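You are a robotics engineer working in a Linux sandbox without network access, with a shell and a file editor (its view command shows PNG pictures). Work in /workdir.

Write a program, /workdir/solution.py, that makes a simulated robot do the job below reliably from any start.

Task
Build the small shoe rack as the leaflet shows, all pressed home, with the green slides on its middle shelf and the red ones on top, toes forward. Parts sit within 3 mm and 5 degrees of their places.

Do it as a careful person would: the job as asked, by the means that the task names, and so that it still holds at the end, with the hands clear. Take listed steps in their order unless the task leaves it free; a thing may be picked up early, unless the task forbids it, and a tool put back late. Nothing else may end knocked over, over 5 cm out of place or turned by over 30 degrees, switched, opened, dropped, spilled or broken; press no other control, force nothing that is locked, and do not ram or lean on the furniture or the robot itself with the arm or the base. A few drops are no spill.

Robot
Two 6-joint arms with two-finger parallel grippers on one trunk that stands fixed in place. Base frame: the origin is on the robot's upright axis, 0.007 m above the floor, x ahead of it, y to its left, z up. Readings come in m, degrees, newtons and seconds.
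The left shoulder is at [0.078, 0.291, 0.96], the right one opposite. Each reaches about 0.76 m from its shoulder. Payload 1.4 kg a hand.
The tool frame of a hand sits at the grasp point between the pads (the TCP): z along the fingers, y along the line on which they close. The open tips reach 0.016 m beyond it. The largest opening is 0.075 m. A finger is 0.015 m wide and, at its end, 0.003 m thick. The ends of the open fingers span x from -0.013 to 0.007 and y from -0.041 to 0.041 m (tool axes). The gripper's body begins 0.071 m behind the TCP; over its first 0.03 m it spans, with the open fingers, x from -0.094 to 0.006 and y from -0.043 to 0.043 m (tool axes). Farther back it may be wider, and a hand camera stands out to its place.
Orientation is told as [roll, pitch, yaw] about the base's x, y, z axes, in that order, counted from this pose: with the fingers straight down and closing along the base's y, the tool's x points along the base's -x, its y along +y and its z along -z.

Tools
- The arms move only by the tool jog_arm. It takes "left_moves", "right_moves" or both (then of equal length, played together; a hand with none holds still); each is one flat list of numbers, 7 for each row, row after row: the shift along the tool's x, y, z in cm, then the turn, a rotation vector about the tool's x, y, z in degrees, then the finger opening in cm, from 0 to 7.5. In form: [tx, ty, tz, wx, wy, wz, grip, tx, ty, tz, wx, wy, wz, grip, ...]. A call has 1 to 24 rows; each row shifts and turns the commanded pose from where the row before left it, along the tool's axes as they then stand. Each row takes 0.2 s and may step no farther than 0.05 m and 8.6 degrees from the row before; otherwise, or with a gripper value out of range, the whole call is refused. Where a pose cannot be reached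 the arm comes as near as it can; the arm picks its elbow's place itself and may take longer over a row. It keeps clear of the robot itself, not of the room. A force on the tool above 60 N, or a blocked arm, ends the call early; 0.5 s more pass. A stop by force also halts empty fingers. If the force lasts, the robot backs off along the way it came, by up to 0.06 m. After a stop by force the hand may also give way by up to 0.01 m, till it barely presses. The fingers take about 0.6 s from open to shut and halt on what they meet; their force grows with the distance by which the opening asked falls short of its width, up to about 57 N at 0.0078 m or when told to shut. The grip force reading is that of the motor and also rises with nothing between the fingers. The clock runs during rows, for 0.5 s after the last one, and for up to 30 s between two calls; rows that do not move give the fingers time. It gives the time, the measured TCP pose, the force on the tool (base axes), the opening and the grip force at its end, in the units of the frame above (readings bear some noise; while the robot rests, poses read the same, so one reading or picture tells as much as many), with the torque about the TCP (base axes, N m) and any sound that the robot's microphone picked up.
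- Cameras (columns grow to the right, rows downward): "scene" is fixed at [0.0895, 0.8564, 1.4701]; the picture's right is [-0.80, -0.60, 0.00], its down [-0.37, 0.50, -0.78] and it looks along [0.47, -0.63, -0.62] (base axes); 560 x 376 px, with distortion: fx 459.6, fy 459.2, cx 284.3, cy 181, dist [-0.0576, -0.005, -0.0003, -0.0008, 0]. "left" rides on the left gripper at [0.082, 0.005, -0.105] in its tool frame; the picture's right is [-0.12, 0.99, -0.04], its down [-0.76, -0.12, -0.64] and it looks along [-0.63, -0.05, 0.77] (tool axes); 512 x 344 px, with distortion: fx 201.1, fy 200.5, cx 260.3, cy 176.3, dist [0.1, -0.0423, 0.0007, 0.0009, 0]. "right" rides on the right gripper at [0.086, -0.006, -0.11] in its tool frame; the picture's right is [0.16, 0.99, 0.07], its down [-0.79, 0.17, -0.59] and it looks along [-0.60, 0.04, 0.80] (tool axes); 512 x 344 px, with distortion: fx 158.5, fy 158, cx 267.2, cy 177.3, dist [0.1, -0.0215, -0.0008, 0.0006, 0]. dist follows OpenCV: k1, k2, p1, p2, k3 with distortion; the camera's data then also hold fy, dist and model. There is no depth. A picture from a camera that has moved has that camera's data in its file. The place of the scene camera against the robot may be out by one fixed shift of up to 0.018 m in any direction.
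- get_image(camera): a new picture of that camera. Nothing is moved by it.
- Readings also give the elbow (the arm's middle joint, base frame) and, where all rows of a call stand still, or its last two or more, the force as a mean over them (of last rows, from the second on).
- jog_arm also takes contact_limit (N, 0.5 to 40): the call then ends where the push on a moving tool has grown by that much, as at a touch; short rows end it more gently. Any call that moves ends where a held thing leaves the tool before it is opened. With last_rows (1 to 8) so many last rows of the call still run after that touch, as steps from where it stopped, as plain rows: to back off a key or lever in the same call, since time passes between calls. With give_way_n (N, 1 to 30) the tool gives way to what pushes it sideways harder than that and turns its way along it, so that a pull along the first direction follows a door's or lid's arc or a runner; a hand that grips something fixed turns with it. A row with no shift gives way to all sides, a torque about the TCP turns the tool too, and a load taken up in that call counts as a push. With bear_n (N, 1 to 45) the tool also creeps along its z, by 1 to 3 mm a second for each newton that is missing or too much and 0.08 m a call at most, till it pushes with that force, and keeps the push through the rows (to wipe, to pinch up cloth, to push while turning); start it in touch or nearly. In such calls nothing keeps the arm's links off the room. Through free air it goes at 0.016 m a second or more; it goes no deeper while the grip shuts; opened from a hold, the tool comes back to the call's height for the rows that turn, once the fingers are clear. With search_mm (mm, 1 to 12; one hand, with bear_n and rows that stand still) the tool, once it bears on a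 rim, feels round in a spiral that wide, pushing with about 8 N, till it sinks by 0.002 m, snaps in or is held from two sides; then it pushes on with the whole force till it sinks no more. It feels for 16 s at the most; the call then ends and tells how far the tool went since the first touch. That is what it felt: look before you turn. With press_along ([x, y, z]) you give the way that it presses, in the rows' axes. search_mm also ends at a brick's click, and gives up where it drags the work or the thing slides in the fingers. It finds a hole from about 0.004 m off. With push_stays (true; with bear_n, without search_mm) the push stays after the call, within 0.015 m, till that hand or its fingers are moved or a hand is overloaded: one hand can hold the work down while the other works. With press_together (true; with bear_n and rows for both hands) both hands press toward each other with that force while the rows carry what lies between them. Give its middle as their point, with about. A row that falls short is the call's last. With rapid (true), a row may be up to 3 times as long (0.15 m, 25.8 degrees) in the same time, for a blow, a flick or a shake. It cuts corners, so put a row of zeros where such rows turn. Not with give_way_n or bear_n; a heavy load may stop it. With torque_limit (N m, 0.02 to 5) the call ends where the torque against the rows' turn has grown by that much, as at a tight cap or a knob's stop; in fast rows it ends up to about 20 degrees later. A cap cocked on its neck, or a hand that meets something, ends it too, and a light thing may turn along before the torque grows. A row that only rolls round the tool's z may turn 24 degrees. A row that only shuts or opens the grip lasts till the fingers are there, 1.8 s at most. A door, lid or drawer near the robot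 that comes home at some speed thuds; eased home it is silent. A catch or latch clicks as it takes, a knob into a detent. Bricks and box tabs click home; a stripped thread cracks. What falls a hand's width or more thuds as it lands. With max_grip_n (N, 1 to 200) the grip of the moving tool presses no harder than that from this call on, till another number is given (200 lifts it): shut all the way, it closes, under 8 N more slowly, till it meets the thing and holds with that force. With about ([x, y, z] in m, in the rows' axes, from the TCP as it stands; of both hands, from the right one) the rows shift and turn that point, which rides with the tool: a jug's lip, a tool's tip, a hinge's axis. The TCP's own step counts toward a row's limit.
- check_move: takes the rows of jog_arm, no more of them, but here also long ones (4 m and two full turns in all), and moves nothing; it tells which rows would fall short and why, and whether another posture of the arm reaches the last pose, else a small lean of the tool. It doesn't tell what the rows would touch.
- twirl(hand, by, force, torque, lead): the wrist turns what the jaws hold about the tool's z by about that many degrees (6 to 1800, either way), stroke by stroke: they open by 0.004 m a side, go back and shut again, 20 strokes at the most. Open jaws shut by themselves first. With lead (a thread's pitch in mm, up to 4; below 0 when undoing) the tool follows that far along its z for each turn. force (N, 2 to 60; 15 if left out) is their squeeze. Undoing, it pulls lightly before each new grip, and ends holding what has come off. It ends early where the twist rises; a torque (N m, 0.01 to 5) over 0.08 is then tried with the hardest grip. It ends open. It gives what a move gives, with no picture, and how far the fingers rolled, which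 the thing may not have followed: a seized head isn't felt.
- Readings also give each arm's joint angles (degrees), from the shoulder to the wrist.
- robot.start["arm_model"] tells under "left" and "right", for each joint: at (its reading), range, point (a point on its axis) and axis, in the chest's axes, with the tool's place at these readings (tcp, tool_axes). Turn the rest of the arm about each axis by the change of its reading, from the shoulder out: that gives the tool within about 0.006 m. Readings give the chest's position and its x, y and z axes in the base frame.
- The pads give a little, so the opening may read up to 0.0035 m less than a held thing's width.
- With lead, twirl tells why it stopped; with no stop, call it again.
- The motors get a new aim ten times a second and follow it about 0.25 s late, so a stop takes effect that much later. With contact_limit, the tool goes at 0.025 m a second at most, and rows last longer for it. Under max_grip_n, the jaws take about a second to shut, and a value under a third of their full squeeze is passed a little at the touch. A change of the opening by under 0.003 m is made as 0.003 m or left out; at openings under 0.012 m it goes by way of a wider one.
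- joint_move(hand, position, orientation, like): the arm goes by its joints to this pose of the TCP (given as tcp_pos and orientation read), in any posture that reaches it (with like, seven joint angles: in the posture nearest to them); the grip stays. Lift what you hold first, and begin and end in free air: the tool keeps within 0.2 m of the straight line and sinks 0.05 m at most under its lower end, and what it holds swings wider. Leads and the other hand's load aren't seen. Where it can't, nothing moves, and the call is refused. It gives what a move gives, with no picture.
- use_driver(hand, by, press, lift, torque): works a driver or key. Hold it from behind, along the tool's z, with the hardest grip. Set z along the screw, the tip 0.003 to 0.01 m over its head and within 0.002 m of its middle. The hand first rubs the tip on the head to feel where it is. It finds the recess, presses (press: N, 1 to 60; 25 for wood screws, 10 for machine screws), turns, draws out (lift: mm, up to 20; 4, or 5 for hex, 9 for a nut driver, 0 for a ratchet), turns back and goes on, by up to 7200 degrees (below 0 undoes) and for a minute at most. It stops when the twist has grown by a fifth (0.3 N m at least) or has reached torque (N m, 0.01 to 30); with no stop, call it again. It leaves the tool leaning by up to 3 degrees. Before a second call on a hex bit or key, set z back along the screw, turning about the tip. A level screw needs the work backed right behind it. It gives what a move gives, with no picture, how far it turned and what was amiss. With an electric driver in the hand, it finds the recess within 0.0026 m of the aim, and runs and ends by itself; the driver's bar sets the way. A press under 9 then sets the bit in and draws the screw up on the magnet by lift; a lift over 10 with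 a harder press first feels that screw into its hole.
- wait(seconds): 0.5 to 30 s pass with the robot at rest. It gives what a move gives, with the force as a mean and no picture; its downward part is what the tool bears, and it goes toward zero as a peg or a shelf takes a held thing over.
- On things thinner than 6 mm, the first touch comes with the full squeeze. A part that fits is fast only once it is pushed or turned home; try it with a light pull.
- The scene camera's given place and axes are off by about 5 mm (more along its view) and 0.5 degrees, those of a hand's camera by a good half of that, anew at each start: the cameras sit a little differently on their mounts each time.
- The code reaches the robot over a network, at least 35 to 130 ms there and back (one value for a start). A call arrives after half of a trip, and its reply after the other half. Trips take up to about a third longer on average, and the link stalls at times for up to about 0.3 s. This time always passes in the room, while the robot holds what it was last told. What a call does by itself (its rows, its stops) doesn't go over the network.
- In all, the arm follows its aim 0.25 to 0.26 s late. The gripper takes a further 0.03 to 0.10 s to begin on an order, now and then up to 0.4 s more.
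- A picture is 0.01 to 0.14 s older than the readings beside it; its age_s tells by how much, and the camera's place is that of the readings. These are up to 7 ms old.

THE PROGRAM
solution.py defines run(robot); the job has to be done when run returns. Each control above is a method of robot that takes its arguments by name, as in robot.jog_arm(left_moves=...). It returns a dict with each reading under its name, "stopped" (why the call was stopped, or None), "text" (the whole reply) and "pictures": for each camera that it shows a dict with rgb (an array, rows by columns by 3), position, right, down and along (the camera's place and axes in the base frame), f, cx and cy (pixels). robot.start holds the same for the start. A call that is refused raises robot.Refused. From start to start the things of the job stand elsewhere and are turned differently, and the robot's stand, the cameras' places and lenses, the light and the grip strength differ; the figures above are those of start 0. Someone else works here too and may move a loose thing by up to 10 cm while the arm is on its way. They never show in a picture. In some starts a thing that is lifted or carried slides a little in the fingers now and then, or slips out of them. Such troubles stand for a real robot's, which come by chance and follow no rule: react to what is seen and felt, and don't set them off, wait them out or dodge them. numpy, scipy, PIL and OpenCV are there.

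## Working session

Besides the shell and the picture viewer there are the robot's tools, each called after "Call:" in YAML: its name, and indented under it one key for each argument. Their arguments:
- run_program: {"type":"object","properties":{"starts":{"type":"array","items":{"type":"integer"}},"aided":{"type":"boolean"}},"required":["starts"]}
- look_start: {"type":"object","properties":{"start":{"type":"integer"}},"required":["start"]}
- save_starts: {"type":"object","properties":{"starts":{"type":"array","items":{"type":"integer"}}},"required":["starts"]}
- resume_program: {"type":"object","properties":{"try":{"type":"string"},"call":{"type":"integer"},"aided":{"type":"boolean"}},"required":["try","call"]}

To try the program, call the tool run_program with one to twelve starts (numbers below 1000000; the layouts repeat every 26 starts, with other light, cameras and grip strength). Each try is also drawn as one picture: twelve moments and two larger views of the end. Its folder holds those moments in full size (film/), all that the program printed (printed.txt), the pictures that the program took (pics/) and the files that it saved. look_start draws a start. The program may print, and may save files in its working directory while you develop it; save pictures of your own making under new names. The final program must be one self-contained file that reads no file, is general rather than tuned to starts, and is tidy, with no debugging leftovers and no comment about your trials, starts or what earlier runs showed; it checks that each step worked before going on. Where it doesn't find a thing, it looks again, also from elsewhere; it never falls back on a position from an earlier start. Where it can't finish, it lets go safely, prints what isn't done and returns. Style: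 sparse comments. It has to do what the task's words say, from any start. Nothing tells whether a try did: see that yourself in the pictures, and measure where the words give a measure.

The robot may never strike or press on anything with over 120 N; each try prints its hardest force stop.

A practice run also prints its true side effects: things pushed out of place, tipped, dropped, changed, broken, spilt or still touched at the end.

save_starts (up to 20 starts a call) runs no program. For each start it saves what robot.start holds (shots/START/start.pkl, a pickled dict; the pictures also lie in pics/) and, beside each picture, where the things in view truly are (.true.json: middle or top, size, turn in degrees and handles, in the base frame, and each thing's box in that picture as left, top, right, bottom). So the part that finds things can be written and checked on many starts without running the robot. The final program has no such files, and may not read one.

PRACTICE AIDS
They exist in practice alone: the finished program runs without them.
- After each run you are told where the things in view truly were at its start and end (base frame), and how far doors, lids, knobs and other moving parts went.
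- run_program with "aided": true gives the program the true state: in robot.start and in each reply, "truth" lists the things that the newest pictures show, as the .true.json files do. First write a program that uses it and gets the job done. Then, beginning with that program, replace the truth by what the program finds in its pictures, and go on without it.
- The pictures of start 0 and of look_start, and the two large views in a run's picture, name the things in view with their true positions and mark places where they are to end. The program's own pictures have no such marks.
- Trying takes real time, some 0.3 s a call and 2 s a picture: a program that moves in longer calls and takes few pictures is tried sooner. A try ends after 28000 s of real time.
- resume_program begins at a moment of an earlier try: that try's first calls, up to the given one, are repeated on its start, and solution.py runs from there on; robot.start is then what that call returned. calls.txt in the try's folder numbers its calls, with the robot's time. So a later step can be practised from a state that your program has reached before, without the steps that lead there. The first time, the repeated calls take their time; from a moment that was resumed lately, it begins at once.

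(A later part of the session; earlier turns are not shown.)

```bash
cd /workdir && cat src/kin.py src/shapes.py src/cam.py
```

```text
import contextlib
import functools
import itertools

import cv2
import numpy as np
from scipy.spatial.transform import Rotation

# ---------------------------------------------------------------- poses

UP = np.array([0.0, 0.0, 1.0])
DOWN_TOOL = np.diag([-1.0, 1.0, -1.0])
SIDE = {"left": 1.0, "right": -1.0}
OTHER = {"left": "right", "right": "left"}


def rot(v):
    v = np.asarray(v, float)
    if v.ndim == 1:
        return cv2.Rodrigues(v)[0]
    return Rotation.from_rotvec(v.reshape(-1, 3)).as_matrix().reshape(v.shape + (3,))


def rotvec(R):
    return Rotation.from_matrix(R).as_rotvec()


def about(axis, deg):
    a = np.radians(deg)
    i, j = (axis + 1) % 3, (axis + 2) % 3
    R = np.zeros(np.shape(a) + (3, 3))
    R[..., axis, axis] = 1
    R[..., i, i] = R[..., j, j] = np.cos(a)
    R[..., j, i] = np.sin(a)
    R[..., i, j] = -R[..., j, i]
    return R


def rx(deg):
    return about(0, deg)


def ry(deg):
    return about(1, deg)


def rz(deg):
    return about(2, deg)


def pose(R, p=(0, 0, 0)):
    T = np.zeros(np.broadcast_shapes(np.shape(R)[:-2], np.shape(p)[:-1]) + (4, 4))
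    T[..., :3, :3], T[..., :3, 3], T[..., 3, 3] = R, p, 1
    return T


def shift(x=0.0, y=0.0, z=0.0):
    return pose(np.eye(3), np.stack(np.broadcast_arrays(x, y, z), -1))


def twist(x):
    return pose(rot(x[..., 3:6]), x[..., :3])


def untwist(T):
    return np.concatenate([T[..., :3, 3], rotvec(T[..., :3, :3])], -1)


inv = np.linalg.inv


def apply(T, P):
    """Points P carried by a pose, or by each of a stack of poses."""
    if T.ndim == 2:
        return np.asarray(P) @ T[:3, :3].T + T[:3, 3]
    return P @ np.swapaxes(T[..., :3, :3], -1, -2) + T[..., None, :3, 3]


def scaled(T, s):
    return pose(T[..., :3, :3], T[..., :3, 3] * s)


def length(v):
    return np.linalg.norm(v, axis=-1)


def unit(v):
    return v / np.maximum(length(v), 1e-12)[..., None]


def yaw_of(T):
    return np.degrees(np.arctan2(T[..., 1, 0], T[..., 0, 0]))


def tilt_of(T):
    return np.degrees(np.arccos(np.clip(T[..., 2, 2], -1, 1)))


def wrap(deg, period=360.0):
    return (deg + period / 2) % period - period / 2


def gap(A, B):
    """Distance (m) and angle (degrees) between two poses."""
    cos = ((A[..., :3, :3] * B[..., :3, :3]).sum((-1, -2)) - 1) / 2
    return length(A[..., :3, 3] - B[..., :3, 3]), np.degrees(np.arccos(np.clip(cos, -1, 1)))


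def blend(A, B, t):
    t = np.asarray(t, float)[..., None]
    turn = rotvec(A[:3, :3].T @ B[:3, :3])
    return pose(A[:3, :3] @ rot(turn * t), A[:3, 3] + t * (B[:3, 3] - A[:3, 3]))


def point_motion(P):
    """For each point, the matrix that turns a small twist into its shift."""
    return np.concatenate([np.tile(np.eye(3), (len(P), 1, 1)), np.cross(P[:, None], np.eye(3))], 2)


def tool_axes(heading, tilt):
    """Fingers down, then leaning by tilt towards the heading; they close level."""
    return rz(heading) @ ry(-np.asarray(tilt, float)) @ DOWN_TOOL


def combinations(*values):
    return [a.ravel() for a in np.meshgrid(*values, indexing="ij")]


# ---------------------------------------------------------------- arm geometry

SHOULDER_Z, UPPER_ARM, WRIST_LINK = 0.96, 0.264, 0.074
FOREARM, FOREARM_BEND = np.hypot(0.245, 0.06), np.arctan2(0.06, 0.245)
TCP_FROM_WRIST = np.array([0.044, 0.0, 0.1663])
JOINT_LOW = np.array([-148.0, -88, 2, -88, -88, -118])
JOINT_HIGH = np.array([148.0, 118, 175, 88, 88, 118])
JOINT_STIFFNESS = np.array([225.0, 225, 240, 13, 11, 10])
LEVEL_TOOL = np.array([[0.0, 0, 1], [0, 1, 0], [-1, 0, 0]])


def arm_base(hand):
    return np.array([0.06, 0.3 * SIDE[hand], SHOULDER_Z])


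def bearing(hand, p):
    d = p - arm_base(hand)
    return np.degrees(np.arctan2(d[..., 1], d[..., 0]))


def forward(hand, q):
    """Tool pose, and a point on each joint's axis and that axis."""
    q = np.moveaxis(np.asarray(q, float), -1, 0)
    swing = rz(q[0])
    shoulder = arm_base(hand) + 0.02 * swing[..., 0]
    elbow = shoulder + UPPER_ARM * (swing @ ry(q[1]))[..., 2]
    fore = elbow + swing @ ry(q[1] + q[2] - 90) @ [0.245, 0, 0.06]
    link = swing @ ry(q[1] + q[2] + q[3] - 90)
    wrist = fore + WRIST_LINK * link[..., 0]
    R = link @ rz(q[4]) @ rx(q[5]) @ LEVEL_TOOL
    points = np.stack([shoulder - 0.02 * swing[..., 0], shoulder, elbow, fore, wrist, wrist], -2)
    axes = np.stack([swing[..., 2], swing[..., 1], swing[..., 1], swing[..., 1], link[..., 2], R[..., 2]], -2)
    return pose(R, wrist + R @ TCP_FROM_WRIST), points, axes


def joint_room(q):
    return np.minimum(q - JOINT_LOW, JOINT_HIGH - q).min(-1)


def effort(change):
    return length(change * [1, 1, 1, 0.6, 0.5, 0.3])


def inverse(hand, T):
    """Joint angles for tool poses and the room (degrees, 1 for 1 mm of reach) that they leave."""
    w = T[..., :3, 3] - T[..., :3, :3] @ TCP_FROM_WRIST - arm_base(hand)
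    swing = np.degrees(np.arctan2(w[..., 1], w[..., 0]))
    M = rz(-swing) @ T[..., :3, :3] @ LEVEL_TOOL.T
    pitch = np.arctan2(-M[..., 2, 0], M[..., 0, 0])
    r = length(w[..., :2]) - 0.02 - WRIST_LINK * np.cos(pitch)
    h = w[..., 2] + WRIST_LINK * np.sin(pitch)
    d = np.hypot(r, h)
    bend = np.arccos(np.clip((d * d - UPPER_ARM ** 2 - FOREARM ** 2) / (2 * UPPER_ARM * FOREARM), -1, 1))
    lean = np.arctan2(r, h) - np.arctan2(FOREARM * np.sin(bend), UPPER_ARM + FOREARM * np.cos(bend))
    bend = bend + FOREARM_BEND
    q = np.degrees(np.stack([np.radians(swing), lean, bend, pitch - lean - bend + np.pi / 2,
                             np.arcsin(np.clip(M[..., 1, 0], -1, 1)), np.arctan2(-M[..., 1, 2], M[..., 1, 1])], -1))
    return q, np.minimum(joint_room(q), 1000 * (UPPER_ARM + FOREARM - d))


def yielding(hand, q, point):
    """How far the joints' aims have to lead them (degrees) for each newton that a point of the hand bears down with."""
    _, joints, axes = forward(hand, q)
    return np.degrees(-np.cross(axes, point[..., None, :] - joints)[..., 2] / JOINT_STIFFNESS)


def read_pose(reply, hand):
    R = Rotation.from_euler("xyz", reply[hand + "_orientation"], degrees=True).as_matrix()
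    return pose(R @ DOWN_TOOL, reply[hand + "_tcp_pos"])


# ---------------------------------------------------------------- shapes, at their nominal size

SHELF_HALF, SHELF_HEIGHT, PLATE, SKIRT = np.array([0.1476, 0.0726]), 0.030, 0.004, 0.017
BOSS_AT, BOSS_RADIUS, SOCKET_RADIUS, SOCKET_DEPTH = np.array([0.1376, 0.0625]), 0.0124, 0.0084, 0.012
CORNERS = np.array([[-1, 1, 0], [1, 1, 0], [-1, -1, 0], [1, -1, 0]]) * np.r_[BOSS_AT, 0]
SLOT_PITCH, RIM_AT = np.array([0.0564, 0.0255]), 0.0659
HUBS = np.array([[-0.0868, 0, 0], [0.0868, 0, 0]])
TUBE_RADIUS, TUBE_LENGTH = 0.008, 0.127
STOREY = TUBE_LENGTH + SHELF_HEIGHT - 2 * SOCKET_DEPTH
BLOCK_HALF, BLOCK_HEIGHT = np.array([0.13, 0.042]), 0.026
BLOCK_HOLES = np.array([[x, y, 0.006] for x in (-0.105, -0.035, 0.035, 0.105) for y in (-0.024, 0.024)])
SLIDE_HALF, SLIDE_WIDTH, SLIDE_HEIGHT, SOLE, STRAP = 0.0675, 0.056, 0.0505, 0.015, (-0.0038, 0.0376)
SLIDE_AT = 0.056


def ring(radius, z, n=24):
    a = np.linspace(0, 2 * np.pi, n, endpoint=False)
    return np.stack([radius * np.cos(a), radius * np.sin(a), np.full(n, z)], 1)


def box_corners(low, high):
    return np.array(list(itertools.product(*zip(low, high))), float)


def silhouette(pieces, eye, step):
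    """Outline of convex pieces seen from eye. Rows: point, tangent, outward direction, wall depth."""
    ahead = unit(np.vstack(pieces).mean(0) - eye)
    across = np.linalg.svd(ahead[None])[2][1:]

    def flat(P):
        return np.float32(1000 * (P - eye) @ across.T / np.maximum((P - eye) @ ahead, 1e-3)[:, None])

    hulls = [piece[cv2.convexHull(flat(piece), returnPoints=False)[:, 0]] for piece in pieces]
    rows = []
    for hull in hulls:
        sides = np.roll(hull, -1, 0) - hull
        run = np.r_[0, np.cumsum(length(np.cross(sides, unit(hull - eye))))]
        at = np.interp(np.arange(step / 2, run[-1], step), run, np.arange(len(run)))
        k = at.astype(int)
        P = hull[k] + (at - k)[:, None] * sides[k]
        out = unit(np.cross(sides[k], P - eye))
        out *= np.sign((out * (P - hull.mean(0))).sum(1))[:, None]
        keep = np.ones(len(P), bool)
        for other in (flat(h) for h in hulls if h is not hull):
            a, b = flat(P + 0.0005 * out)[:, None] - other, np.roll(other, -1, 0) - other
            turn = a[..., 0] * b[:, 1] - a[..., 1] * b[:, 0]
            keep &= (turn > 0).any(1) & (turn < 0).any(1)
        rows.append(np.c_[P, unit(sides[k]), out, np.zeros(len(P))][keep])
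    return np.vstack(rows)


def shelf_pattern():
    """Edges of a shelf's top face, in the rows of silhouette."""
    rows = []

    def line(a, b, out, n, wall=PLATE):
        rows.extend([*np.add(a, t * np.subtract(b, a)), *out, wall] for t in (np.arange(n) + 0.5) / n)

    def arc(centre, radius, a, b, n, way, wall=PLATE):
        for u in rz(a + (b - a) * (np.arange(n) + 0.5) / n)[:, :2, 0]:
            rows.append([*(centre + radius * u), *(way * u), wall])

    long, wide, fillet = 0.0239, 0.00815, 0.0074
    for x, y in np.array(list(itertools.product(range(-1, 2), range(-2, 3)))) * SLOT_PITCH:
        line((x, y + wide), (x + long - fillet, y + wide), (0, -1), 3)
        arc((x + long - fillet, y + wide - fillet), fillet, 0, 90, 3, -1)
    fan = HUBS[1, :2]
    for inner, outer, a, b in ((0.0105, 0.0253, 0, 90), (0.0343, 0.0493, 0, 45), (0.0343, 0.0493, 45, 90)):
        arc(fan, outer, a + (b - a) / 4, b - (b - a) / 4, 4, -1)
        if b - a < 90:
            arc(fan, inner, a + 14, b - 14, 2, 1)
        for angle, way in ((a, 1), (b, -1)):
            u, v = rz(angle)[:2, 0], way * rz(angle)[:2, 1]
            line(fan + u * (inner + 0.004) + v * 0.0038, fan + u * (outer - 0.004) + v * 0.0038, v, 2)
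    line((0, SHELF_HALF[1]), (0.128, SHELF_HALF[1]), (0, 1), 16, SKIRT)
    line((SHELF_HALF[0], 0), (SHELF_HALF[0], 0.053), (1, 0), 8, SKIRT)
    arc(BOSS_AT, BOSS_RADIUS, -25, 115, 6, 1, SHELF_HEIGHT)
    x, y, u, v, wall = np.vstack([np.array(rows) * [i, j, i, j, 1] for i in (1, -1) for j in (1, -1)]).T
    return np.stack([x, y, 0 * x, -v, u, 0 * x, u, v, 0 * x, wall], 1)


def slide_pieces():
    """Heel, toe and strap."""
    arc = rz(np.arange(0, 111, 10))[:, :2, 0]
    under, over = np.array([0.0024, 0.0003, 0.0058]), np.array([0.0152, 0.0122, 0.0154])
    layers = (under, 0.0014), (under + 0.0025, 0), (over, 0), (over + 0.0025, 0.0038)
    sole = [[[x, side * y, np.interp(x, [-0.067, 0.03, 0.067], heights)] for heights, inset in layers for side in (1, -1)
             for x, y in [*([at, 0] + arc * [np.sign(at) * (long - inset), wide - inset]), (-0.02, 0.0237 - inset)]]
            for at, long, wide in ((-0.0421, 0.025, 0.0232), (0.0383, 0.0284, 0.0269))]
    strap = [[x, side * 0.0279 * y, 0.0049 + rise * z] for y, z in np.abs(arc[:10]) ** 0.8 for side in (1, -1)
             for x, rise in zip(STRAP, (0.0453, 0.0368))]
    return [np.array(piece) for piece in sole + [strap]]


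class Shape:
    """Edges to look for, and boxes (low, high corner) that hide or stop other things."""

    def __init__(self, pieces, step, inset, boxes, pattern=None):
        self.pieces, self.step, self.inset, self.pattern = pieces, step, inset, pattern
        self.boxes = np.array(boxes, float)
        self.middle = (self.boxes[:, 0].min(0) + self.boxes[:, 1].max(0)) / 2
        grids = [combinations(*[np.linspace(a, b, int((b - a) / 0.03) + 2) for a, b in box.T]) for box in self.boxes]
        self.points = np.vstack([np.stack(g, 1) for g in grids])
        marks = self.points if pattern is None else pattern[:, :3]
        self.marks = marks[np.random.default_rng(0).permutation(len(marks))[:40]]

    def edges(self, eye, squash=1.0):
        if self.pattern is not None and eye[2] > 0.12 * length(eye):
            return self.pattern
        return silhouette([piece * [1, squash, 1] for piece in self.pieces], eye, self.step)


PLATE_BOX = [[*-SHELF_HALF, -SKIRT], [*SHELF_HALF, 0]]
BLOCK_BOX = [[*-BLOCK_HALF, 0], [*BLOCK_HALF, BLOCK_HEIGHT]]
BOSS = np.vstack([ring(BOSS_RADIUS, 0), ring(BOSS_RADIUS, -SHELF_HEIGHT)])
SHELF = Shape([box_corners(*PLATE_BOX)] + [c + BOSS for c in CORNERS], 0.003, 0.0035,
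              [PLATE_BOX] + [[c - [0.011, 0.011, SHELF_HEIGHT], c + [0.011, 0.011, 0]] for c in CORNERS], shelf_pattern())
TUBE = Shape([np.vstack([ring(TUBE_RADIUS, 0), ring(TUBE_RADIUS, TUBE_LENGTH)])], 0.002, 0.002,
             [[[-0.0075, -0.0075, 0], [0.0075, 0.0075, TUBE_LENGTH]]])
BLOCK = Shape([box_corners(*BLOCK_BOX)[1::2]], 0.004, 0.005, [BLOCK_BOX])
SLIDE = Shape(slide_pieces(), 0.0025, 0.005, [[[-SLIDE_HALF, -0.022, 0], [SLIDE_HALF, 0.022, SOLE]],
                                             [[STRAP[0], -0.027, 0], [STRAP[1], 0.027, 0.032]],
                                             [[STRAP[0], -0.018, 0], [STRAP[1], 0.018, SLIDE_HEIGHT]]])

# A finger's sections along the tool's z: where its back edge lies and how thick it is at its front.
FINGER_Z = np.array([-0.072, -0.056, -0.040, -0.020, -0.008, 0.0, 0.007, 0.013, 0.016])
FINGER_BACK = np.array([-0.068, -0.056, -0.0437, -0.0304, -0.023, -0.0178, -0.0114, -0.0059, -0.002])
FINGER_THICK = np.array([0.029, 0.028, 0.0198, 0.0111, 0.0069, 0.0057, 0.0045, 0.0034, 0.003])
FINGER_FRONT = 0.005
FINGERTIP = np.array([0.003, 0, 0.016])
FINGER_GAP = np.array([[x, 0, z] for z, back in zip(FINGER_Z[::2], FINGER_BACK[::2]) for x in (back, FINGER_FRONT)])
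FINGER_BALLS, UPPER_ARM_BALLS = 36, slice(-13, -8)


def finger_edges(width):
    z = np.linspace(-0.039, 0.0125, 24)
    rows = []
    for side in (1, -1):
        back = np.stack([np.interp(z, FINGER_Z, FINGER_BACK), 0 * z + side * width / 2, z], 1)
        outer = np.stack([0 * z + FINGER_FRONT, side * (width / 2 + np.interp(z, FINGER_Z, FINGER_THICK)), z], 1)
        for P, way in ((back, -side), (outer, side)):
            rows.append(np.c_[P, unit(np.gradient(P, axis=0)), np.tile([0, way, 0, 0], (len(z), 1))])
        rows.append([[0.0043, side * (width / 2 + 0.0013), 0.016, 0, 1, 0, 0.6, 0, 0.8, 0]] * 3)
    return np.vstack(rows)


def hand_pieces(width):
    """Convex pieces of a hand that its own camera sees."""
    pieces = [box_corners((-0.094, -0.052, -0.094), (0.006, 0.052, -0.066)),
              box_corners((-0.08, -0.04, -0.16), (-0.004, 0.04, -0.09))]
    for side in (1, -1):
        y = side * width / 2
        cuts = np.array([[[back, y, z], [FINGER_FRONT, y, z], [FINGER_FRONT, y + side * thick, z]]
                         for z, back, thick in zip(FINGER_Z, FINGER_BACK, FINGER_THICK)])
        pieces += [cuts[:4].reshape(-1, 3), cuts[3:].reshape(-1, 3)]
    return pieces


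def hand_balls(width, camera):
    """Balls (x, y, z, radius) that fill a hand."""
    balls = []
    for z in (0.0135, 0.005, -0.006, -0.019, -0.035, -0.057):
        back, thick = np.interp(z, FINGER_Z, FINGER_BACK), np.interp(z, FINGER_Z, FINGER_THICK)
        for x, r in ((FINGER_FRONT - thick / 2, thick / 2), (back / 2, thick / 3), (back + thick / 4, thick / 4)):
            balls += [[x, side * (width / 2 + r), z, r + 0.001] for side in (1, -1)]
    balls += [[x, y, -0.085, 0.018] for x in (-0.08, -0.044, -0.008) for y in (-0.034, 0, 0.034)]
    balls += [[-0.044, 0, z, 0.036] for z in (-0.11, -0.14)]
    balls += [[*(camera + [0.006, 0, -0.008]), 0.021]]
    balls += [[x, 0, -0.112, 0.01] for x in (0.01, 0.035, 0.06)]
    return np.array(balls)


def link_balls(joints, axes):
    """Centres and radii of balls that fill an arm's links."""
    _, shoulder, elbow, fore, wrist, _ = np.moveaxis(joints, -2, 0)
    ahead, motor = unit(fore - elbow), 0.06 * axes[..., 4, :]
    crook = elbow + 0.045 * ahead + 0.05 * np.cross(ahead, axes[..., 1, :])
    centres = [shoulder + t * (elbow - shoulder) for t in (0.2, 0.4, 0.6, 0.8, 1)]
    centres += [crook + t * (fore - crook) for t in (0, 0.25, 0.5, 0.75, 1)]
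    centres += [wrist, wrist + motor, (fore + wrist) / 2 + motor]
    return np.stack(centres, -2), np.array([0.046] * 7 + [0.04] * 6)


# ---------------------------------------------------------------- pictures

TINTS = {"blue": (-0.6, 0.3, 1.0), "cream": (0.6, 0.3, 0.1), "pink": (0.9, -0.6, 0.4),
         "green": (-0.8, 1.4, -0.6), "red": (1.0, -0.9, -0.1), "wood": (0.8, 0.4, -1.2), "pale": (0.2, 0.4, 0.4)}
VIVID, IVORY = ("green", "red"), np.float32([0.61, 0.6, 0.518])


class View:
    """One picture, its lens and the camera's pose as the robot reports it."""

    def __init__(self, camera, picture):
        self.camera = camera
        self.rgb = np.ascontiguousarray(picture["rgb"], np.uint8)
        self.h, self.w = self.rgb.shape[:2]
        u, _, vt = np.linalg.svd(np.array([picture["right"], picture["down"], picture["along"]], float).T)
        self.T = pose(u @ vt, picture["position"])
        self.f = np.float32([picture["f"], picture.get("fy", picture["f"])])
        self.c = np.float32([picture["cx"], picture["cy"]])
        self.dist = [float(k) for k in picture.get("dist", np.zeros(5))]
        self.soft = cv2.GaussianBlur(self.rgb.astype(np.float32), (0, 0), 0.6)
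        self.mask = np.zeros((self.h, self.w), np.uint8)
        r = np.linspace(0, 3, 600)
        bent = self.bend(r, 0 * r, r * r)[0]
        self.rim = float(r[np.argmax(np.r_[np.diff(bent) < 0.002, True])] ** 2)

    def bend(self, x, y, r2):
        k1, k2, p1, p2, k3 = self.dist
        k = 1 + r2 * (k1 + r2 * (k2 + r2 * k3))
        return x * k + 2 * p1 * x * y + p2 * (r2 + 2 * x * x), y * k + p1 * (r2 + 2 * y * y) + 2 * p2 * x * y

    def project(self, P):
        """Pixels of points (camera axes) and whether they lie in the picture."""
        z = np.maximum(P[..., 2], 1e-3)
        x, y = np.clip(P[..., 0] / z, -9, 9), np.clip(P[..., 1] / z, -9, 9)
        r2 = x * x + y * y
        u, v = self.bend(x, y, np.minimum(r2, self.rim))
        u, v = u * self.f[0] + self.c[0], v * self.f[1] + self.c[1]
        inside = (u > 3) & (v > 3) & (u < self.w - 4) & (v < self.h - 4)
        return np.stack([u, v], -1), inside & (z > 0.01) & (r2 < 0.9 * self.rim)

    def cover(self, pieces):
        for piece in pieces:
            cv2.fillConvexPoly(self.mask, cv2.convexHull(np.int32(self.project(piece)[0])), 255)
        self.mask = cv2.dilate(self.mask, np.ones((9, 9), np.uint8))

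    def shows(self, P):
        uv, inside = self.project(P)
        return uv, inside & (sample(self.mask, uv) == 0)

    def tinted(self, colour):
        """How much of a colour each pixel has; for a vivid one, whatever the shade. With no colour: less shade, more hue."""
        if colour is None:
            return 2 * self.soft - 1.4 * (self.soft @ IVORY)[..., None] * IVORY
        image = self.soft @ np.float32(TINTS[colour])
        return 300 * image / (self.soft.sum(2) + 30) if colour in VIVID else image


def sample(image, uv):
    flat = np.asarray(uv, np.float32).reshape(-1, 2)
    n = len(flat)
    grid = np.zeros((n + -n % 512 or 512, 2), np.float32)
    grid[:n] = flat
    out = cv2.remap(image, grid.reshape(-1, 512, 2), None, cv2.INTER_LINEAR, borderMode=cv2.BORDER_REPLICATE)
    return out.reshape(len(grid), -1)[:n].reshape(uv.shape[:-1] + image.shape[2:])


def edge_frame(view, T, edges):
    """Pixels of edge points, outward normals there, and how a shift of each point moves it along its normal."""
    P = apply(T, edges[:, :3])
    uv = view.project(P)[0]
    flow = (view.project(P[:, None] + 1e-4 * T[:3, :3].T)[0] - uv[:, None]) / 1e-4
    along = unit(np.einsum("ni,nij->nj", edges[:, 3:6], flow))
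    normal = np.stack([along[:, 1], -along[:, 0]], 1)
    slope = np.einsum("nij,nj->ni", flow, normal)
    way = np.where((slope * edges[:, 6:9]).sum(1) < 0, -1, 1)[:, None]
    return uv, normal * way, slope * way


def find_edges(image, uv, normal, reach, floor):
    """Offset along each normal to where a one-channel image falls most, or a colour image changes most."""
    reach = reach[:, None]
    most = np.ceil(reach.max()) + 1.5
    steps = np.arange(-most, most + 0.1, 0.5)
    line, aside = uv[:, None] + steps[:, None] * normal[:, None], (normal[:, ::-1] * [0.8, -0.8])[:, None]
    profile = (sample(image, line + aside) + sample(image, line - aside)) / 2
    fall = profile[:, :-2] - profile[:, 2:]
    if fall.ndim == 3:
        fall = length(fall)
    a, b, c, at = fall[:, :-2], fall[:, 1:-1], fall[:, 2:], steps[2:-2]
    merit = b * ((b >= a) & (b > c) & (np.abs(at) <= reach)) * (1 - 0.6 * (at / reach) ** 2)
    i, k = np.arange(len(uv)), merit.argmax(1)
    a, b, c = a[i, k], b[i, k], c[i, k]
    offset = at[k] + 0.25 * (a - c) / np.minimum(a - 2 * b + c, -1e-6)
    found = (merit[i, k] > 0) & (b > floor)
    return np.where(found, offset, 0), found * np.clip(b / (3 * floor), 0, 1)


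def contrast(view, image, poses, pairs):
    """For each pose, how plainly the inner points of the pairs stand out from the outer ones."""
    uv, ok = view.shows(apply(np.float32(poses), pairs))
    inner, outer = np.split(sample(image, uv), 2, 1)
    if image.ndim == 3:
        merit = np.tanh(length(inner - outer) / 40) - 0.2
    else:
        merit = np.tanh((inner - outer) / (0.15 * np.abs(inner) + 8))
    return (merit * np.logical_and(*np.split(ok, 2, 1))).mean(1)


def likely_shifts(view, image, T, spread, blur, edges, inset, rng):
    """The few shifts of pose T, drawn from its spread, that suit the picture best."""
    edges = edges[rng.permutation(len(edges))[:140]]
    pairs = np.float32(np.vstack([edges[:, :3] + way * inset * edges[:, 6:9] for way in (-1, 1)]))
    root = np.linalg.cholesky(spread).T

    def merit(Z):
        return contrast(view, image, T @ twist(Z @ root), pairs) - 0.004 * (Z * Z).sum(1)

    Z = np.vstack([np.zeros(6), 1.3 * rng.normal(size=(int(np.clip(200 * blur ** 2, 80, 3000)), 6))])
    score = merit(Z)
    keep = int(np.clip(5 * blur, 3, 24))
    for step in np.geomspace(0.5, min(0.25, 0.2 / blur), 3 if blur < 1 else 6):
        Z = Z[np.argsort(-score)[:keep]]
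        tries = Z[:, None] + step * rng.normal(size=(len(Z), 30, 6)) * (np.arange(30) > 0)[:, None]
        score = merit(tries.reshape(-1, 6)).reshape(len(Z), -1)
        Z, score = tries[np.arange(len(Z)), score.argmax(1)], score.max(1)
        keep = max(3, keep * 3 // 4)
    return Z[np.argsort(-score)[:1 if blur < 1 else 3]] @ root


class Fit:
    """A shift of pose T that puts a shape's edges on the picture's, its information, and the share of edges met."""

    EDGE_NOISE, SHARED_NOISE, FAINTEST = 0.5, 0.1, 2.5

    def __init__(self, view, image, T, spread, visible_edges, start, coarse=False):
        self.count, self.share = 0, 0.0
        # Two further unknowns: how far blur moves every edge, and how much of a thin wall counts to the top.
        prior = np.diag([0.0] * 6 + [1 / 0.25 ** 2, 1 / 0.2 ** 2])
        prior[:6, :6] = inv(spread)
        usual = np.r_[np.zeros(7), 0.25]
        x = np.r_[start, usual[6:]]
        for reach in (5, 3.5, 2.5, 1.5, 1.5):
            at = T @ twist(x)
            edges = visible_edges(at)
            if len(edges) < 12:
                return
            uv, normal, slope = edge_frame(view, at, edges)
            span = np.clip((slope * edges[:, 6:9]).sum(1) * 0.008, 1.5, reach)
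            offset, weight = find_edges(image, uv, normal, span, self.FAINTEST)
            if coarse:
                offset += 0.3 + find_edges(view.soft, uv + (offset[:, None] + 0.3) * normal, normal, 0 * span + 1.5, self.FAINTEST)[0]
            wall = np.maximum(-slope[:, 2] * edges[:, 9], 0)
            J = np.c_[slope @ rot(x[3:6]).T, np.cross(edges[:, :3], slope), np.ones(len(uv)), wall * np.exp(-(wall / 3) ** 2)]
            offset -= J[:, 6:] @ x[6:]
            step, noise = np.zeros(8), self.EDGE_NOISE ** 2 + len(uv) * self.SHARED_NOISE ** 2
            for width in (1.0, 0.5, 0.3, 0.25):
                w = weight / (1 + ((offset - J @ step) / max(reach * width, 0.6)) ** 2) ** 2 / noise
                info = J.T @ (J * w[:, None]) + prior
                step = np.linalg.solve(info, J.T @ (w * offset) - prior @ (x - usual))
            x += step
        self.met = (weight > 0) & (np.abs(offset - J @ step) < np.maximum(0.0005 * length(slope), 0.8))
        self.count, self.share = self.met.sum(), self.met.mean()
        self.shift, self.spread, self.pose = x[:6], inv(info)[:6, :6], T @ twist(x)
        self.surprise = np.sqrt(x[:6] @ prior[:6, :6] @ x[:6])
        self.edges, self.uv, self.normal = edges, uv, normal
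```

```bash
cd /workdir && cat src/world.py
```

```text
# ---------------------------------------------------------------- where everything is

ROBOT_BOX = np.array([[-0.25, -0.42, 0.82], [0.142, 0.42, 0.885]])


def spread(mm, deg):
    """Standard deviations of a pose, from millimetres and degrees."""
    return np.r_[np.ones(3) * mm / 1000, np.radians(np.ones(3) * deg)]


class Thing:
    """Its parent is None (the room), a hand or another thing. T is None while its place is unknown."""

    def __init__(self, name, shape, colour=None):
        self.name, self.shape, self.colour = name, shape, colour
        self.parent, self.T, self.fit, self.done, self.squash = None, None, None, False, 1.0

    def placed(self):
        return self.T is not None and (not isinstance(self.parent, Thing) or self.parent.placed())

    def root(self):
        """The thing that this one moves with."""
        return self.parent.root() if isinstance(self.parent, Thing) and self.shape is not SLIDE else self


class World:
    """A Kalman filter over the things' poses and size, the work's height and the errors of arms and cameras."""

    PLAY = np.array([0.12, 0.1, 0.12, 0.25, 0.3, 0.4, 0.0003, 0.0003, 0.0003])

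    def __init__(self, start):
        self.rng = np.random.default_rng(0)
        self.x, self.P, self.at = np.zeros(0), np.zeros((0, 0)), {}
        self.shelves = [Thing("shelf", SHELF, "pale") for _ in range(3)]
        self.slides = [Thing(f"{c} slide", SLIDE, c) for c in ("green", "green", "red", "red")]
        self.tubes = [Thing("tube", TUBE) for _ in BLOCK_HOLES]
        self.block = Thing("tube block", BLOCK, "wood")
        self.things = self.shelves + [self.block] + self.slides + self.tubes
        self.add("size", [1.0], [0.05])
        self.add("floor", [0.75], [0.015])
        self.add("scene", 0, spread(11, 0.7))
        self.q, self.width, self.lens, self.mount = {}, {}, {}, {}
        for hand in SIDE:
            self.add((hand, "joints"), 0, [1.0, 1.0, 1.2, 2.2, 2.2, 3.0])
            self.add((hand, "sag"), [1.0, 1.0, 0.0], [1.0, 1.5, 4.0])
            self.add((hand, "base"), 0, [0.002] * 3)
            self.add((hand, "tool"), 0, spread(2, 1))
            self.add((hand, "mount"), 0, spread(2.5, 0.35))
            self.add((hand, "play"), 0, self.PLAY)
            self.lens[hand] = View(hand, start["pictures"][hand])
            self.mount[hand] = inv(read_pose(start, hand)) @ self.lens[hand].T
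        self.lens["scene"] = View("scene", start["pictures"]["scene"])
        for thing in self.things:
            self.add(thing, 0, np.zeros(6))
        for tube, hole in zip(self.tubes, BLOCK_HOLES):
            self.put(tube, self.block, shift(*hole), spread([0.6, 0.6, 0.4], 0.5))
        self.fences = [(np.eye(4), ROBOT_BOX)]
        self.read(start)

    # -- the filter

    def add(self, key, mean, sigma):
        self.at[key] = slice(len(self.x), len(self.x) + len(sigma))
        self.x, self.P = np.pad(self.x, (0, len(sigma))), np.pad(self.P, (0, len(sigma)))
        self.renew(key, sigma)
        self.x[self.at[key]] = mean

    def renew(self, key, sigma, kept=0.0):
        at, kept = self.at[key], kept * np.ones(len(sigma))
        self.x[at] *= kept
        self.P[at] *= kept[:, None]
        self.P[:, at] *= kept
        self.P[at, at] += np.diag(np.square(sigma) * (1 - kept ** 2))

    def get(self, key, X=None):
        return (self.x if X is None else X)[..., self.at[key]]

    def linear(self, value, x):
        values = value(x + 1e-6 * np.eye(len(x) + 1, len(x), -1))
        return values[0], (values[1:] - values[0]).T / 1e-6

    def doubt(self, value):
        H = self.linear(value, self.x)[1]
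        return H @ self.P @ H.T

    def fuse(self, value, info, pull=0.0):
        """Takes in a measurement of value(x), given as its information matrix and vector."""
        x = self.x
        for _ in range(2):
            seen, H = self.linear(value, x)
            PH = self.P @ H.T
            gain = PH @ inv(np.eye(len(H)) + info @ H @ PH)
            x = self.x + gain @ (pull - info @ (seen + H @ (self.x - x)))
        P = self.P - gain @ info @ PH.T
        self.x, self.P = x, (P + P.T) / 2

    def assume(self, residual, sigma):
        self.fuse(residual, np.diag(1 / np.square(sigma)))

    def read(self, reply):
        for hand in SIDE:
            q = inverse(hand, read_pose(reply, hand))[0]
            moved = np.abs(q - self.q.get(hand, q))
            backlash = (np.minimum(moved, 0.1) / self.PLAY[:6]) ** 2 / 2
            self.renew((hand, "play"), self.PLAY, np.exp(-np.r_[moved / 3 + backlash, [moved.max() / 20] * 3]))
            self.q[hand], self.width[hand] = q, reply[hand + "_width"]

    # -- poses, for the estimate or for a stack X of states

    @property
    def size(self):
        return self.get("size")[0]

    @property
    def floor(self):
        return self.get("floor")[0]

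    def hand(self, hand, X=None, q=None):
        q = self.q[hand] if q is None else q
        T, joints, axes = forward(hand, q)
        weight_at = (T[..., None, :3, 3] + 2 * joints[..., 4:5, :]) / 3
        levers = -np.cross(axes, weight_at - joints)[..., 1:4, 2]
        play = self.get((hand, "play"), X)
        q = q + self.get((hand, "joints"), X) + play[..., :6] + (self.get((hand, "sag"), X) * levers) @ np.eye(3, 6, 1)
        base = pose(np.eye(3), self.get((hand, "base"), X) + play[..., 6:])
        return base @ forward(hand, q)[0] @ twist(self.get((hand, "tool"), X))

    def joints_for(self, hand, goal):
        """Joint readings at which the hand truly has this pose, and the room that they leave."""
        q, room = inverse(hand, goal)
        for _ in range(2):
            q, room = inverse(hand, goal @ inv(self.hand(hand, q=q)) @ forward(hand, q)[0])
        return q, room

    def camera(self, camera, X=None):
        if camera == "scene":
            return self.lens[camera].T @ twist(self.get(camera, X))
        return self.hand(camera, X) @ self.on_hand(camera, X)

    def on_hand(self, hand, X=None):
        return self.mount[hand] @ twist(self.get((hand, "mount"), X))

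    def place(self, thing, X=None):
        if thing is None:
            return np.eye(4)
        if thing in SIDE:
            return self.hand(thing, X)
        return self.within(thing.parent, thing.T @ twist(self.get(thing, X)), X)

    def within(self, parent, T, X=None):
        """Pose in the room of a pose in a parent; in a thing it is given at the nominal size."""
        return self.place(parent, X) @ (scaled(T, self.get("size", X)) if isinstance(parent, Thing) else T)

    def relative(self, thing, parent, X=None):
        T = inv(self.place(parent, X)) @ self.place(thing, X)
        return scaled(T, 1 / self.get("size", X)) if isinstance(parent, Thing) else T

    def put(self, thing, parent, T, sigma):
        thing.parent, thing.T = parent, T
        self.renew(thing, sigma)

    def attach(self, thing, parent):
        T, at = self.relative(thing, parent), self.at[thing]
        F = np.eye(len(self.x))
        F[at] = self.linear(lambda X: untwist(inv(T) @ self.relative(thing, parent, X)), self.x)[1]
        self.x[at], self.P = 0, F @ self.P @ F.T
        thing.parent, thing.T = parent, T

    def loosen(self, thing, sigma, frame=None):
        """The thing may have moved by so much, in the axes of frame and about its origin."""
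        A = np.eye(4) if frame is None else inv(self.place(thing)) @ frame
        G = np.kron(np.eye(2), A[:3, :3])
        G[:3, 3:] = np.cross(A[:3, 3], A[:3, :3].T).T
        thing.T = thing.T @ twist(self.get(thing))
        self.x[self.at[thing]] = 0
        self.P[self.at[thing], self.at[thing]] += G * np.square(sigma) @ G.T

    def stir(self, thing, mm, deg):
        """The thing may have slid: any way in a hand, else along what it lies on."""
        if thing.parent in SIDE:
            self.loosen(thing, spread([mm, mm / 3, mm], [deg, 1.5 * deg, deg]), self.hand(thing.parent))
        else:
            self.loosen(thing, spread([mm, mm, mm / 10], [deg / 6, deg / 6, deg]), shift(*self.place(thing)[:3, 3]))

    def rest(self, thing, height, up=UP, mm=1.0, deg=0.7):
        """The thing lies level, its axis `up` upright and its origin at a nominal height over the work."""
        def residual(X):
            T = self.place(thing, X)
            return np.c_[T[:, 2, 3:] - self.get("floor", X) - height * self.get("size", X), T[:, :2, :3] @ up]
        self.assume(residual, spread(mm, deg)[2:5])

    def known(self):
        return [thing for thing in self.things if thing.placed()]

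    def snapshot(self, thing):
        return thing.parent, thing.T, self.x.copy(), self.P.copy()

    def restore(self, thing, snapshot):
        thing.parent, thing.T, self.x, self.P = *snapshot[:2], snapshot[2].copy(), snapshot[3].copy()

    def held(self, hand):
        return next((thing for thing in self.known() if thing.parent == hand), None)

    # -- what stands in the way

    def mark_out(self):
        """Notes where the work surely bears, and fences off what lies behind and beside the things."""
        self.ground = np.vstack([apply(self.place(thing), box_corners(*thing.shape.boxes[0])[::2] * self.size / 2)[:, :2]
                                 for thing in self.known() if thing.parent is None])
        frame = self.place(self.shelves[0]) @ self.facing(self.shelves[0])
        points = np.vstack([apply(inv(frame) @ self.place(thing), thing.shape.points * self.size) for thing in self.known()])
        right, back = points.max(0)[:2] + [0.12, 0.03]
        self.fences += [(frame, np.array([[-2, back, -1], [2, 2, 0.25]])), (frame, np.array([[right, -2, -1], [2, 2, 2]])),
                        (frame, np.array([[-2, back + 0.12, -1], [2, 2, 2]]))]

    def facing(self, shelf):
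        """The turn that makes a shelf's y point away from the robot."""
        return pose(rz(0 if self.place(shelf)[0, 1] > 0 else 180))

    def boxes(self, skip=()):
        pairs = self.fences + [(T, box * self.size) for thing in self.known() if thing not in skip
                               for T in [self.place(thing)] for box in thing.shape.boxes]
        return inv(np.array([T for T, _ in pairs])), np.array([box for _, box in pairs])

    def balls(self, hand, q=None, width=None):
        """Centres and radii of the balls of a hand and its arm."""
        q = self.q[hand] if q is None else q
        own = hand_balls(self.width[hand] if width is None else width, self.mount[hand][:3, 3])
        centres, radii = link_balls(*forward(hand, q)[1:])
        return np.concatenate([apply(self.hand(hand, q=q), own[:, :3]), centres], -2), np.r_[own[:, 3], radii]

    def screens(self, camera, skip=()):
        """The boxes and balls that can hide something from a camera."""
        frames, boxes = (a[len(self.fences):] for a in self.boxes(skip))
        balls = [self.balls(hand) for hand in SIDE if hand != camera]
        return (frames, boxes + [[-0.002, -0.002, 0], [0.002, 0.002, 0]],
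                np.vstack([c for c, _ in balls]), np.concatenate([r for _, r in balls]) + 0.007)

    def obstacles(self, hand, skip=()):
        return (*self.boxes(skip), self.floor), self.balls(OTHER[hand])

    # -- looking

    def view(self, camera, picture):
        view = View(camera, picture)
        if camera != "scene":
            self.mask_hand(view)
        return view

    def mask_hand(self, view):
        view.cover([apply(inv(self.on_hand(view.camera)), piece) for piece in hand_pieces(self.width[view.camera])])

    def take(self, fit, seen, prior):
        self.fuse(seen, inv(fit.spread) - inv(prior), np.linalg.solve(fit.spread, fit.shift))

    def see_fingers(self, view):
        hand, edges = view.camera, finger_edges(self.width[view.camera])
        T = inv(self.on_hand(hand))

        def seen(X):
            return untwist(inv(self.on_hand(hand, X) @ T))

        prior = self.doubt(seen)
        fit = Fit(view, -view.soft.max(2), T, prior, lambda _: edges, np.zeros(6))
        if fit.share > 0.6:
            self.take(fit, seen, prior)

    def match(self, view, thing):
        """The best fit of a thing near where it should be; None if too little of it can be seen."""
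        def in_camera(X=None):
            return scaled(inv(self.camera(view.camera, X)) @ self.place(thing, X), 1 / self.get("size", X))

        def visible_edges(at):
            edges = shape.edges(inv(at)[:3, 3], squash)
            whole = len(edges)
            edges = edges[view.shows(apply(at, edges[:, :3]))[1]]
            edges = edges[~hidden(camera[:3, 3], apply(camera, apply(at, edges[:, :3]) * self.size), *screens)]
            edges = edges[(edge_frame(view, at, edges)[2] * edges[:, 6:9]).sum(1) * shape.inset > 0.55]
            return edges if len(edges) > min(0.35 * whole, 70) else edges[:0]

        shape, T = thing.shape, in_camera()
        squash = thing.squash if thing.parent in SIDE else 1.0
        camera, screens = self.camera(view.camera), self.screens(view.camera, [thing])
        edges = visible_edges(T)
        if not len(edges):
            return None
        image = view.tinted(thing.colour)

        def seen(X):
            return untwist(inv(T) @ in_camera(X))

        prior = self.doubt(seen) + np.diag(spread(0.01, 0.005) ** 2)
        J = np.c_[edges[:, 6:9], np.cross(edges[:, :3], edges[:, 6:9])]
        blur = np.sqrt(((J @ prior) * J).sum(1).mean()) / shape.inset
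        starts = likely_shifts(view, image, T, prior, blur, edges, shape.inset, self.rng)
        fits = [Fit(view, image, T, prior, visible_edges, start, thing.colour in VIVID) for start in starts]
        fit = max(fits, key=lambda fit: fit.count * fit.share)
        fit.seen, fit.prior, fit.blur = seen, prior, blur
        return fit

    def locate(self, view, thing):
        """True if the thing was seen about where expected, False if not, None if that place can't be seen."""
        fit = self.match(view, thing)
        if fit is None:
            return None
        if fit.share < (0.8 if fit.blur > 2 else 0.6) or fit.surprise > 6 or colour_share(view, thing, fit) < 0.5:
            return False
        self.take(fit, fit.seen, fit.prior)
        thing.fit = fit
        return True

    def candidates(self, view, thing, lying, count=4):
        """Poses, turned from `lying` about the upright, at which the thing's outline shows in a plan view."""
        edges = thing.shape.edges(apply(inv(lying), 9 * UP))
        top = apply(lying, edges[:, :3] * self.size)[:, 2].mean()
        cell, corner = 0.003, np.array([0.1, -0.75])
        ground = np.dstack([*(np.mgrid[:260, :510] * cell + corner[:, None, None]), np.full((260, 510), top)])
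        uv, ok = view.shows(apply(inv(self.camera(view.camera)), ground))
        ok = np.float32(ok)
        plan = sample(view.tinted(thing.colour or "pale"), uv) * ok
        plan = np.tanh((plan - cv2.GaussianBlur(plan, (0, 0), 4) / (cv2.GaussianBlur(ok, (0, 0), 4) + 1e-6)) / 25) * ok
        yaws = np.arange(0, 360, 15) if thing.shape is SLIDE else np.arange(0, 180, 4)
        scores = []
        for yaw in yaws:
            R, stencil = (rz(yaw) @ lying[:3, :3])[:2], np.zeros((131, 131), np.float32)
            for way in (-1, 1):
                at = np.int32(np.round((edges[:, :3] + way * thing.shape.inset * edges[:, 6:9]) @ R.T * self.size / cell))
                np.add.at(stencil, tuple(np.clip(at.T + 65, 0, 130)), -way / len(edges))
            scores.append(cv2.filter2D(plan, -1, stencil, borderType=cv2.BORDER_CONSTANT))
        best, turn, found = np.max(scores, 0), np.argmax(scores, 0), []
        for _ in range(count):
            i, j = np.unravel_index(best.argmax(), best.shape)
            found.append(pose(rz(yaws[turn[i, j]]), [*ground[i, j, :2], 0]) @ lying)
            cv2.circle(best, (int(j), int(i)), 14, -9, -1)
        return found

    def search(self, view, thing, ways):
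        """Looks for a thing all over a picture. A way is how it may lie: its turn and height over the work."""
        before, best = self.snapshot(thing), None
        slide, was = thing.shape is SLIDE, yaw_of(self.place(thing)) if thing.placed() else 0
        for lying in ways:
            metric = shift(z=self.floor) @ scaled(lying, self.size)
            for T, turn in itertools.product(self.candidates(view, thing, metric), (0, 180)):
                if not slide and not -90 <= wrap(yaw_of(T) + turn - was) < 90:
                    continue
                self.put(thing, None, pose(rz(turn) @ T[:3, :3], T[:3, 3]), spread(9, 9 if slide else 3))
                self.rest(thing, lying[2, 3], lying[2, :3], 2.5, 1.2)
                fit = None if self.overlaps(thing) else self.match(view, thing)
                if fit and fit.share > 0.8 and colour_share(view, thing, fit) > 0.7:
                    self.loosen(thing, spread([100, 100, 0], [0, 0, 45]), shift(*T[:3, 3]))
                    self.take(fit, fit.seen, fit.prior)
                    merit = fit.count * fit.share ** 4
                    if not self.overlaps(thing) and (best is None or merit > best[0]):
                        best, thing.fit = (merit, self.snapshot(thing)), fit
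                self.restore(thing, before)
        if best:
            self.restore(thing, best[1])
        return bool(best)

    def overlaps(self, thing):
        core = apply(self.place(thing), (thing.shape.points + thing.shape.middle) / 2 * self.size)
        frames, boxes = self.boxes([other for other in self.things if thing in (other, other.parent, other.root())])
        inside = apply(frames, core)
        return ((inside > boxes[:, :1]) & (inside < boxes[:, 1:])).all(2).any(0).mean() > 0.15


def colour_of(view, thing, fit):
    """Red over green and blue over green, as logarithms, just inside the edges."""
    uv = view.project(apply(fit.pose, fit.edges[:, :3] - thing.shape.inset * fit.edges[:, 6:9]))[0]
    logs = np.log(sample(view.soft, uv) + 5)
    return logs[:, ::2] - logs[:, 1:2]


def colour_share(view, thing, fit):
    red, blue = colour_of(view, thing, fit).T
    test = {"green": (red < -0.2) & (blue < -0.15), "red": red > 0.5, "wood": red - blue > 0.1}
    return np.mean(test.get(thing.colour, True))


def hidden(eye, P, frames, boxes, centres, radii):
    """Whether boxes or balls lie between eye (one, or one for each point) and the points P."""
    eye = np.atleast_2d(eye)
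    a = apply(frames, eye)
    step = apply(frames, P) - a + 1e-12
    t0, t1 = (boxes[:, :1] - a) / step, (boxes[:, 1:] - a) / step
    near, far = np.minimum(t0, t1).max(2), np.maximum(t0, t1).min(2)
    ray, to_ball = P - eye, centres[:, None] - eye
    t = np.clip((to_ball * ray).sum(2) / (ray * ray).sum(1), 0, 1)
    return ((near < far) & (near < 1) & (far > 0)).any(0) | (length(to_ball - t[..., None] * ray) < radii[:, None]).any(0)


def box_distance(P, box):
    d = np.abs(P - box.mean(0)) - (box[1] - box[0]) / 2
    return length(np.maximum(d, 0)) + np.minimum(d.max(-1), 0)


def clearance(P, radii, frames, boxes, floor):
    """Least distance of each set of balls (P, radii) from boxes and from the work's top, up to about 0.05 m."""
    flat = np.float32(P.reshape(-1, 3))
    room = np.minimum(flat[:, 2] - floor, 0.1)
    for T, box in zip(np.float32(frames), np.float32(boxes)):
        local = T[:3, :3] @ flat.T + T[:3, 3:]
        near = np.flatnonzero(((local > box[0, :, None] - 0.1) & (local < box[1, :, None] + 0.1)).all(0))
        room[near] = np.minimum(room[near], box_distance(local[:, near].T, box))
    return (room.reshape(P.shape[:-1]) - radii).min(-1)


def ball_distance(P, radii, centres, other_radii):
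    square = (P * P).sum(-1)[..., None] - 2 * P @ centres.T + (centres * centres).sum(1)
    return ((np.sqrt(np.abs(square)) - other_radii).min(-1) - radii).min(-1)
```

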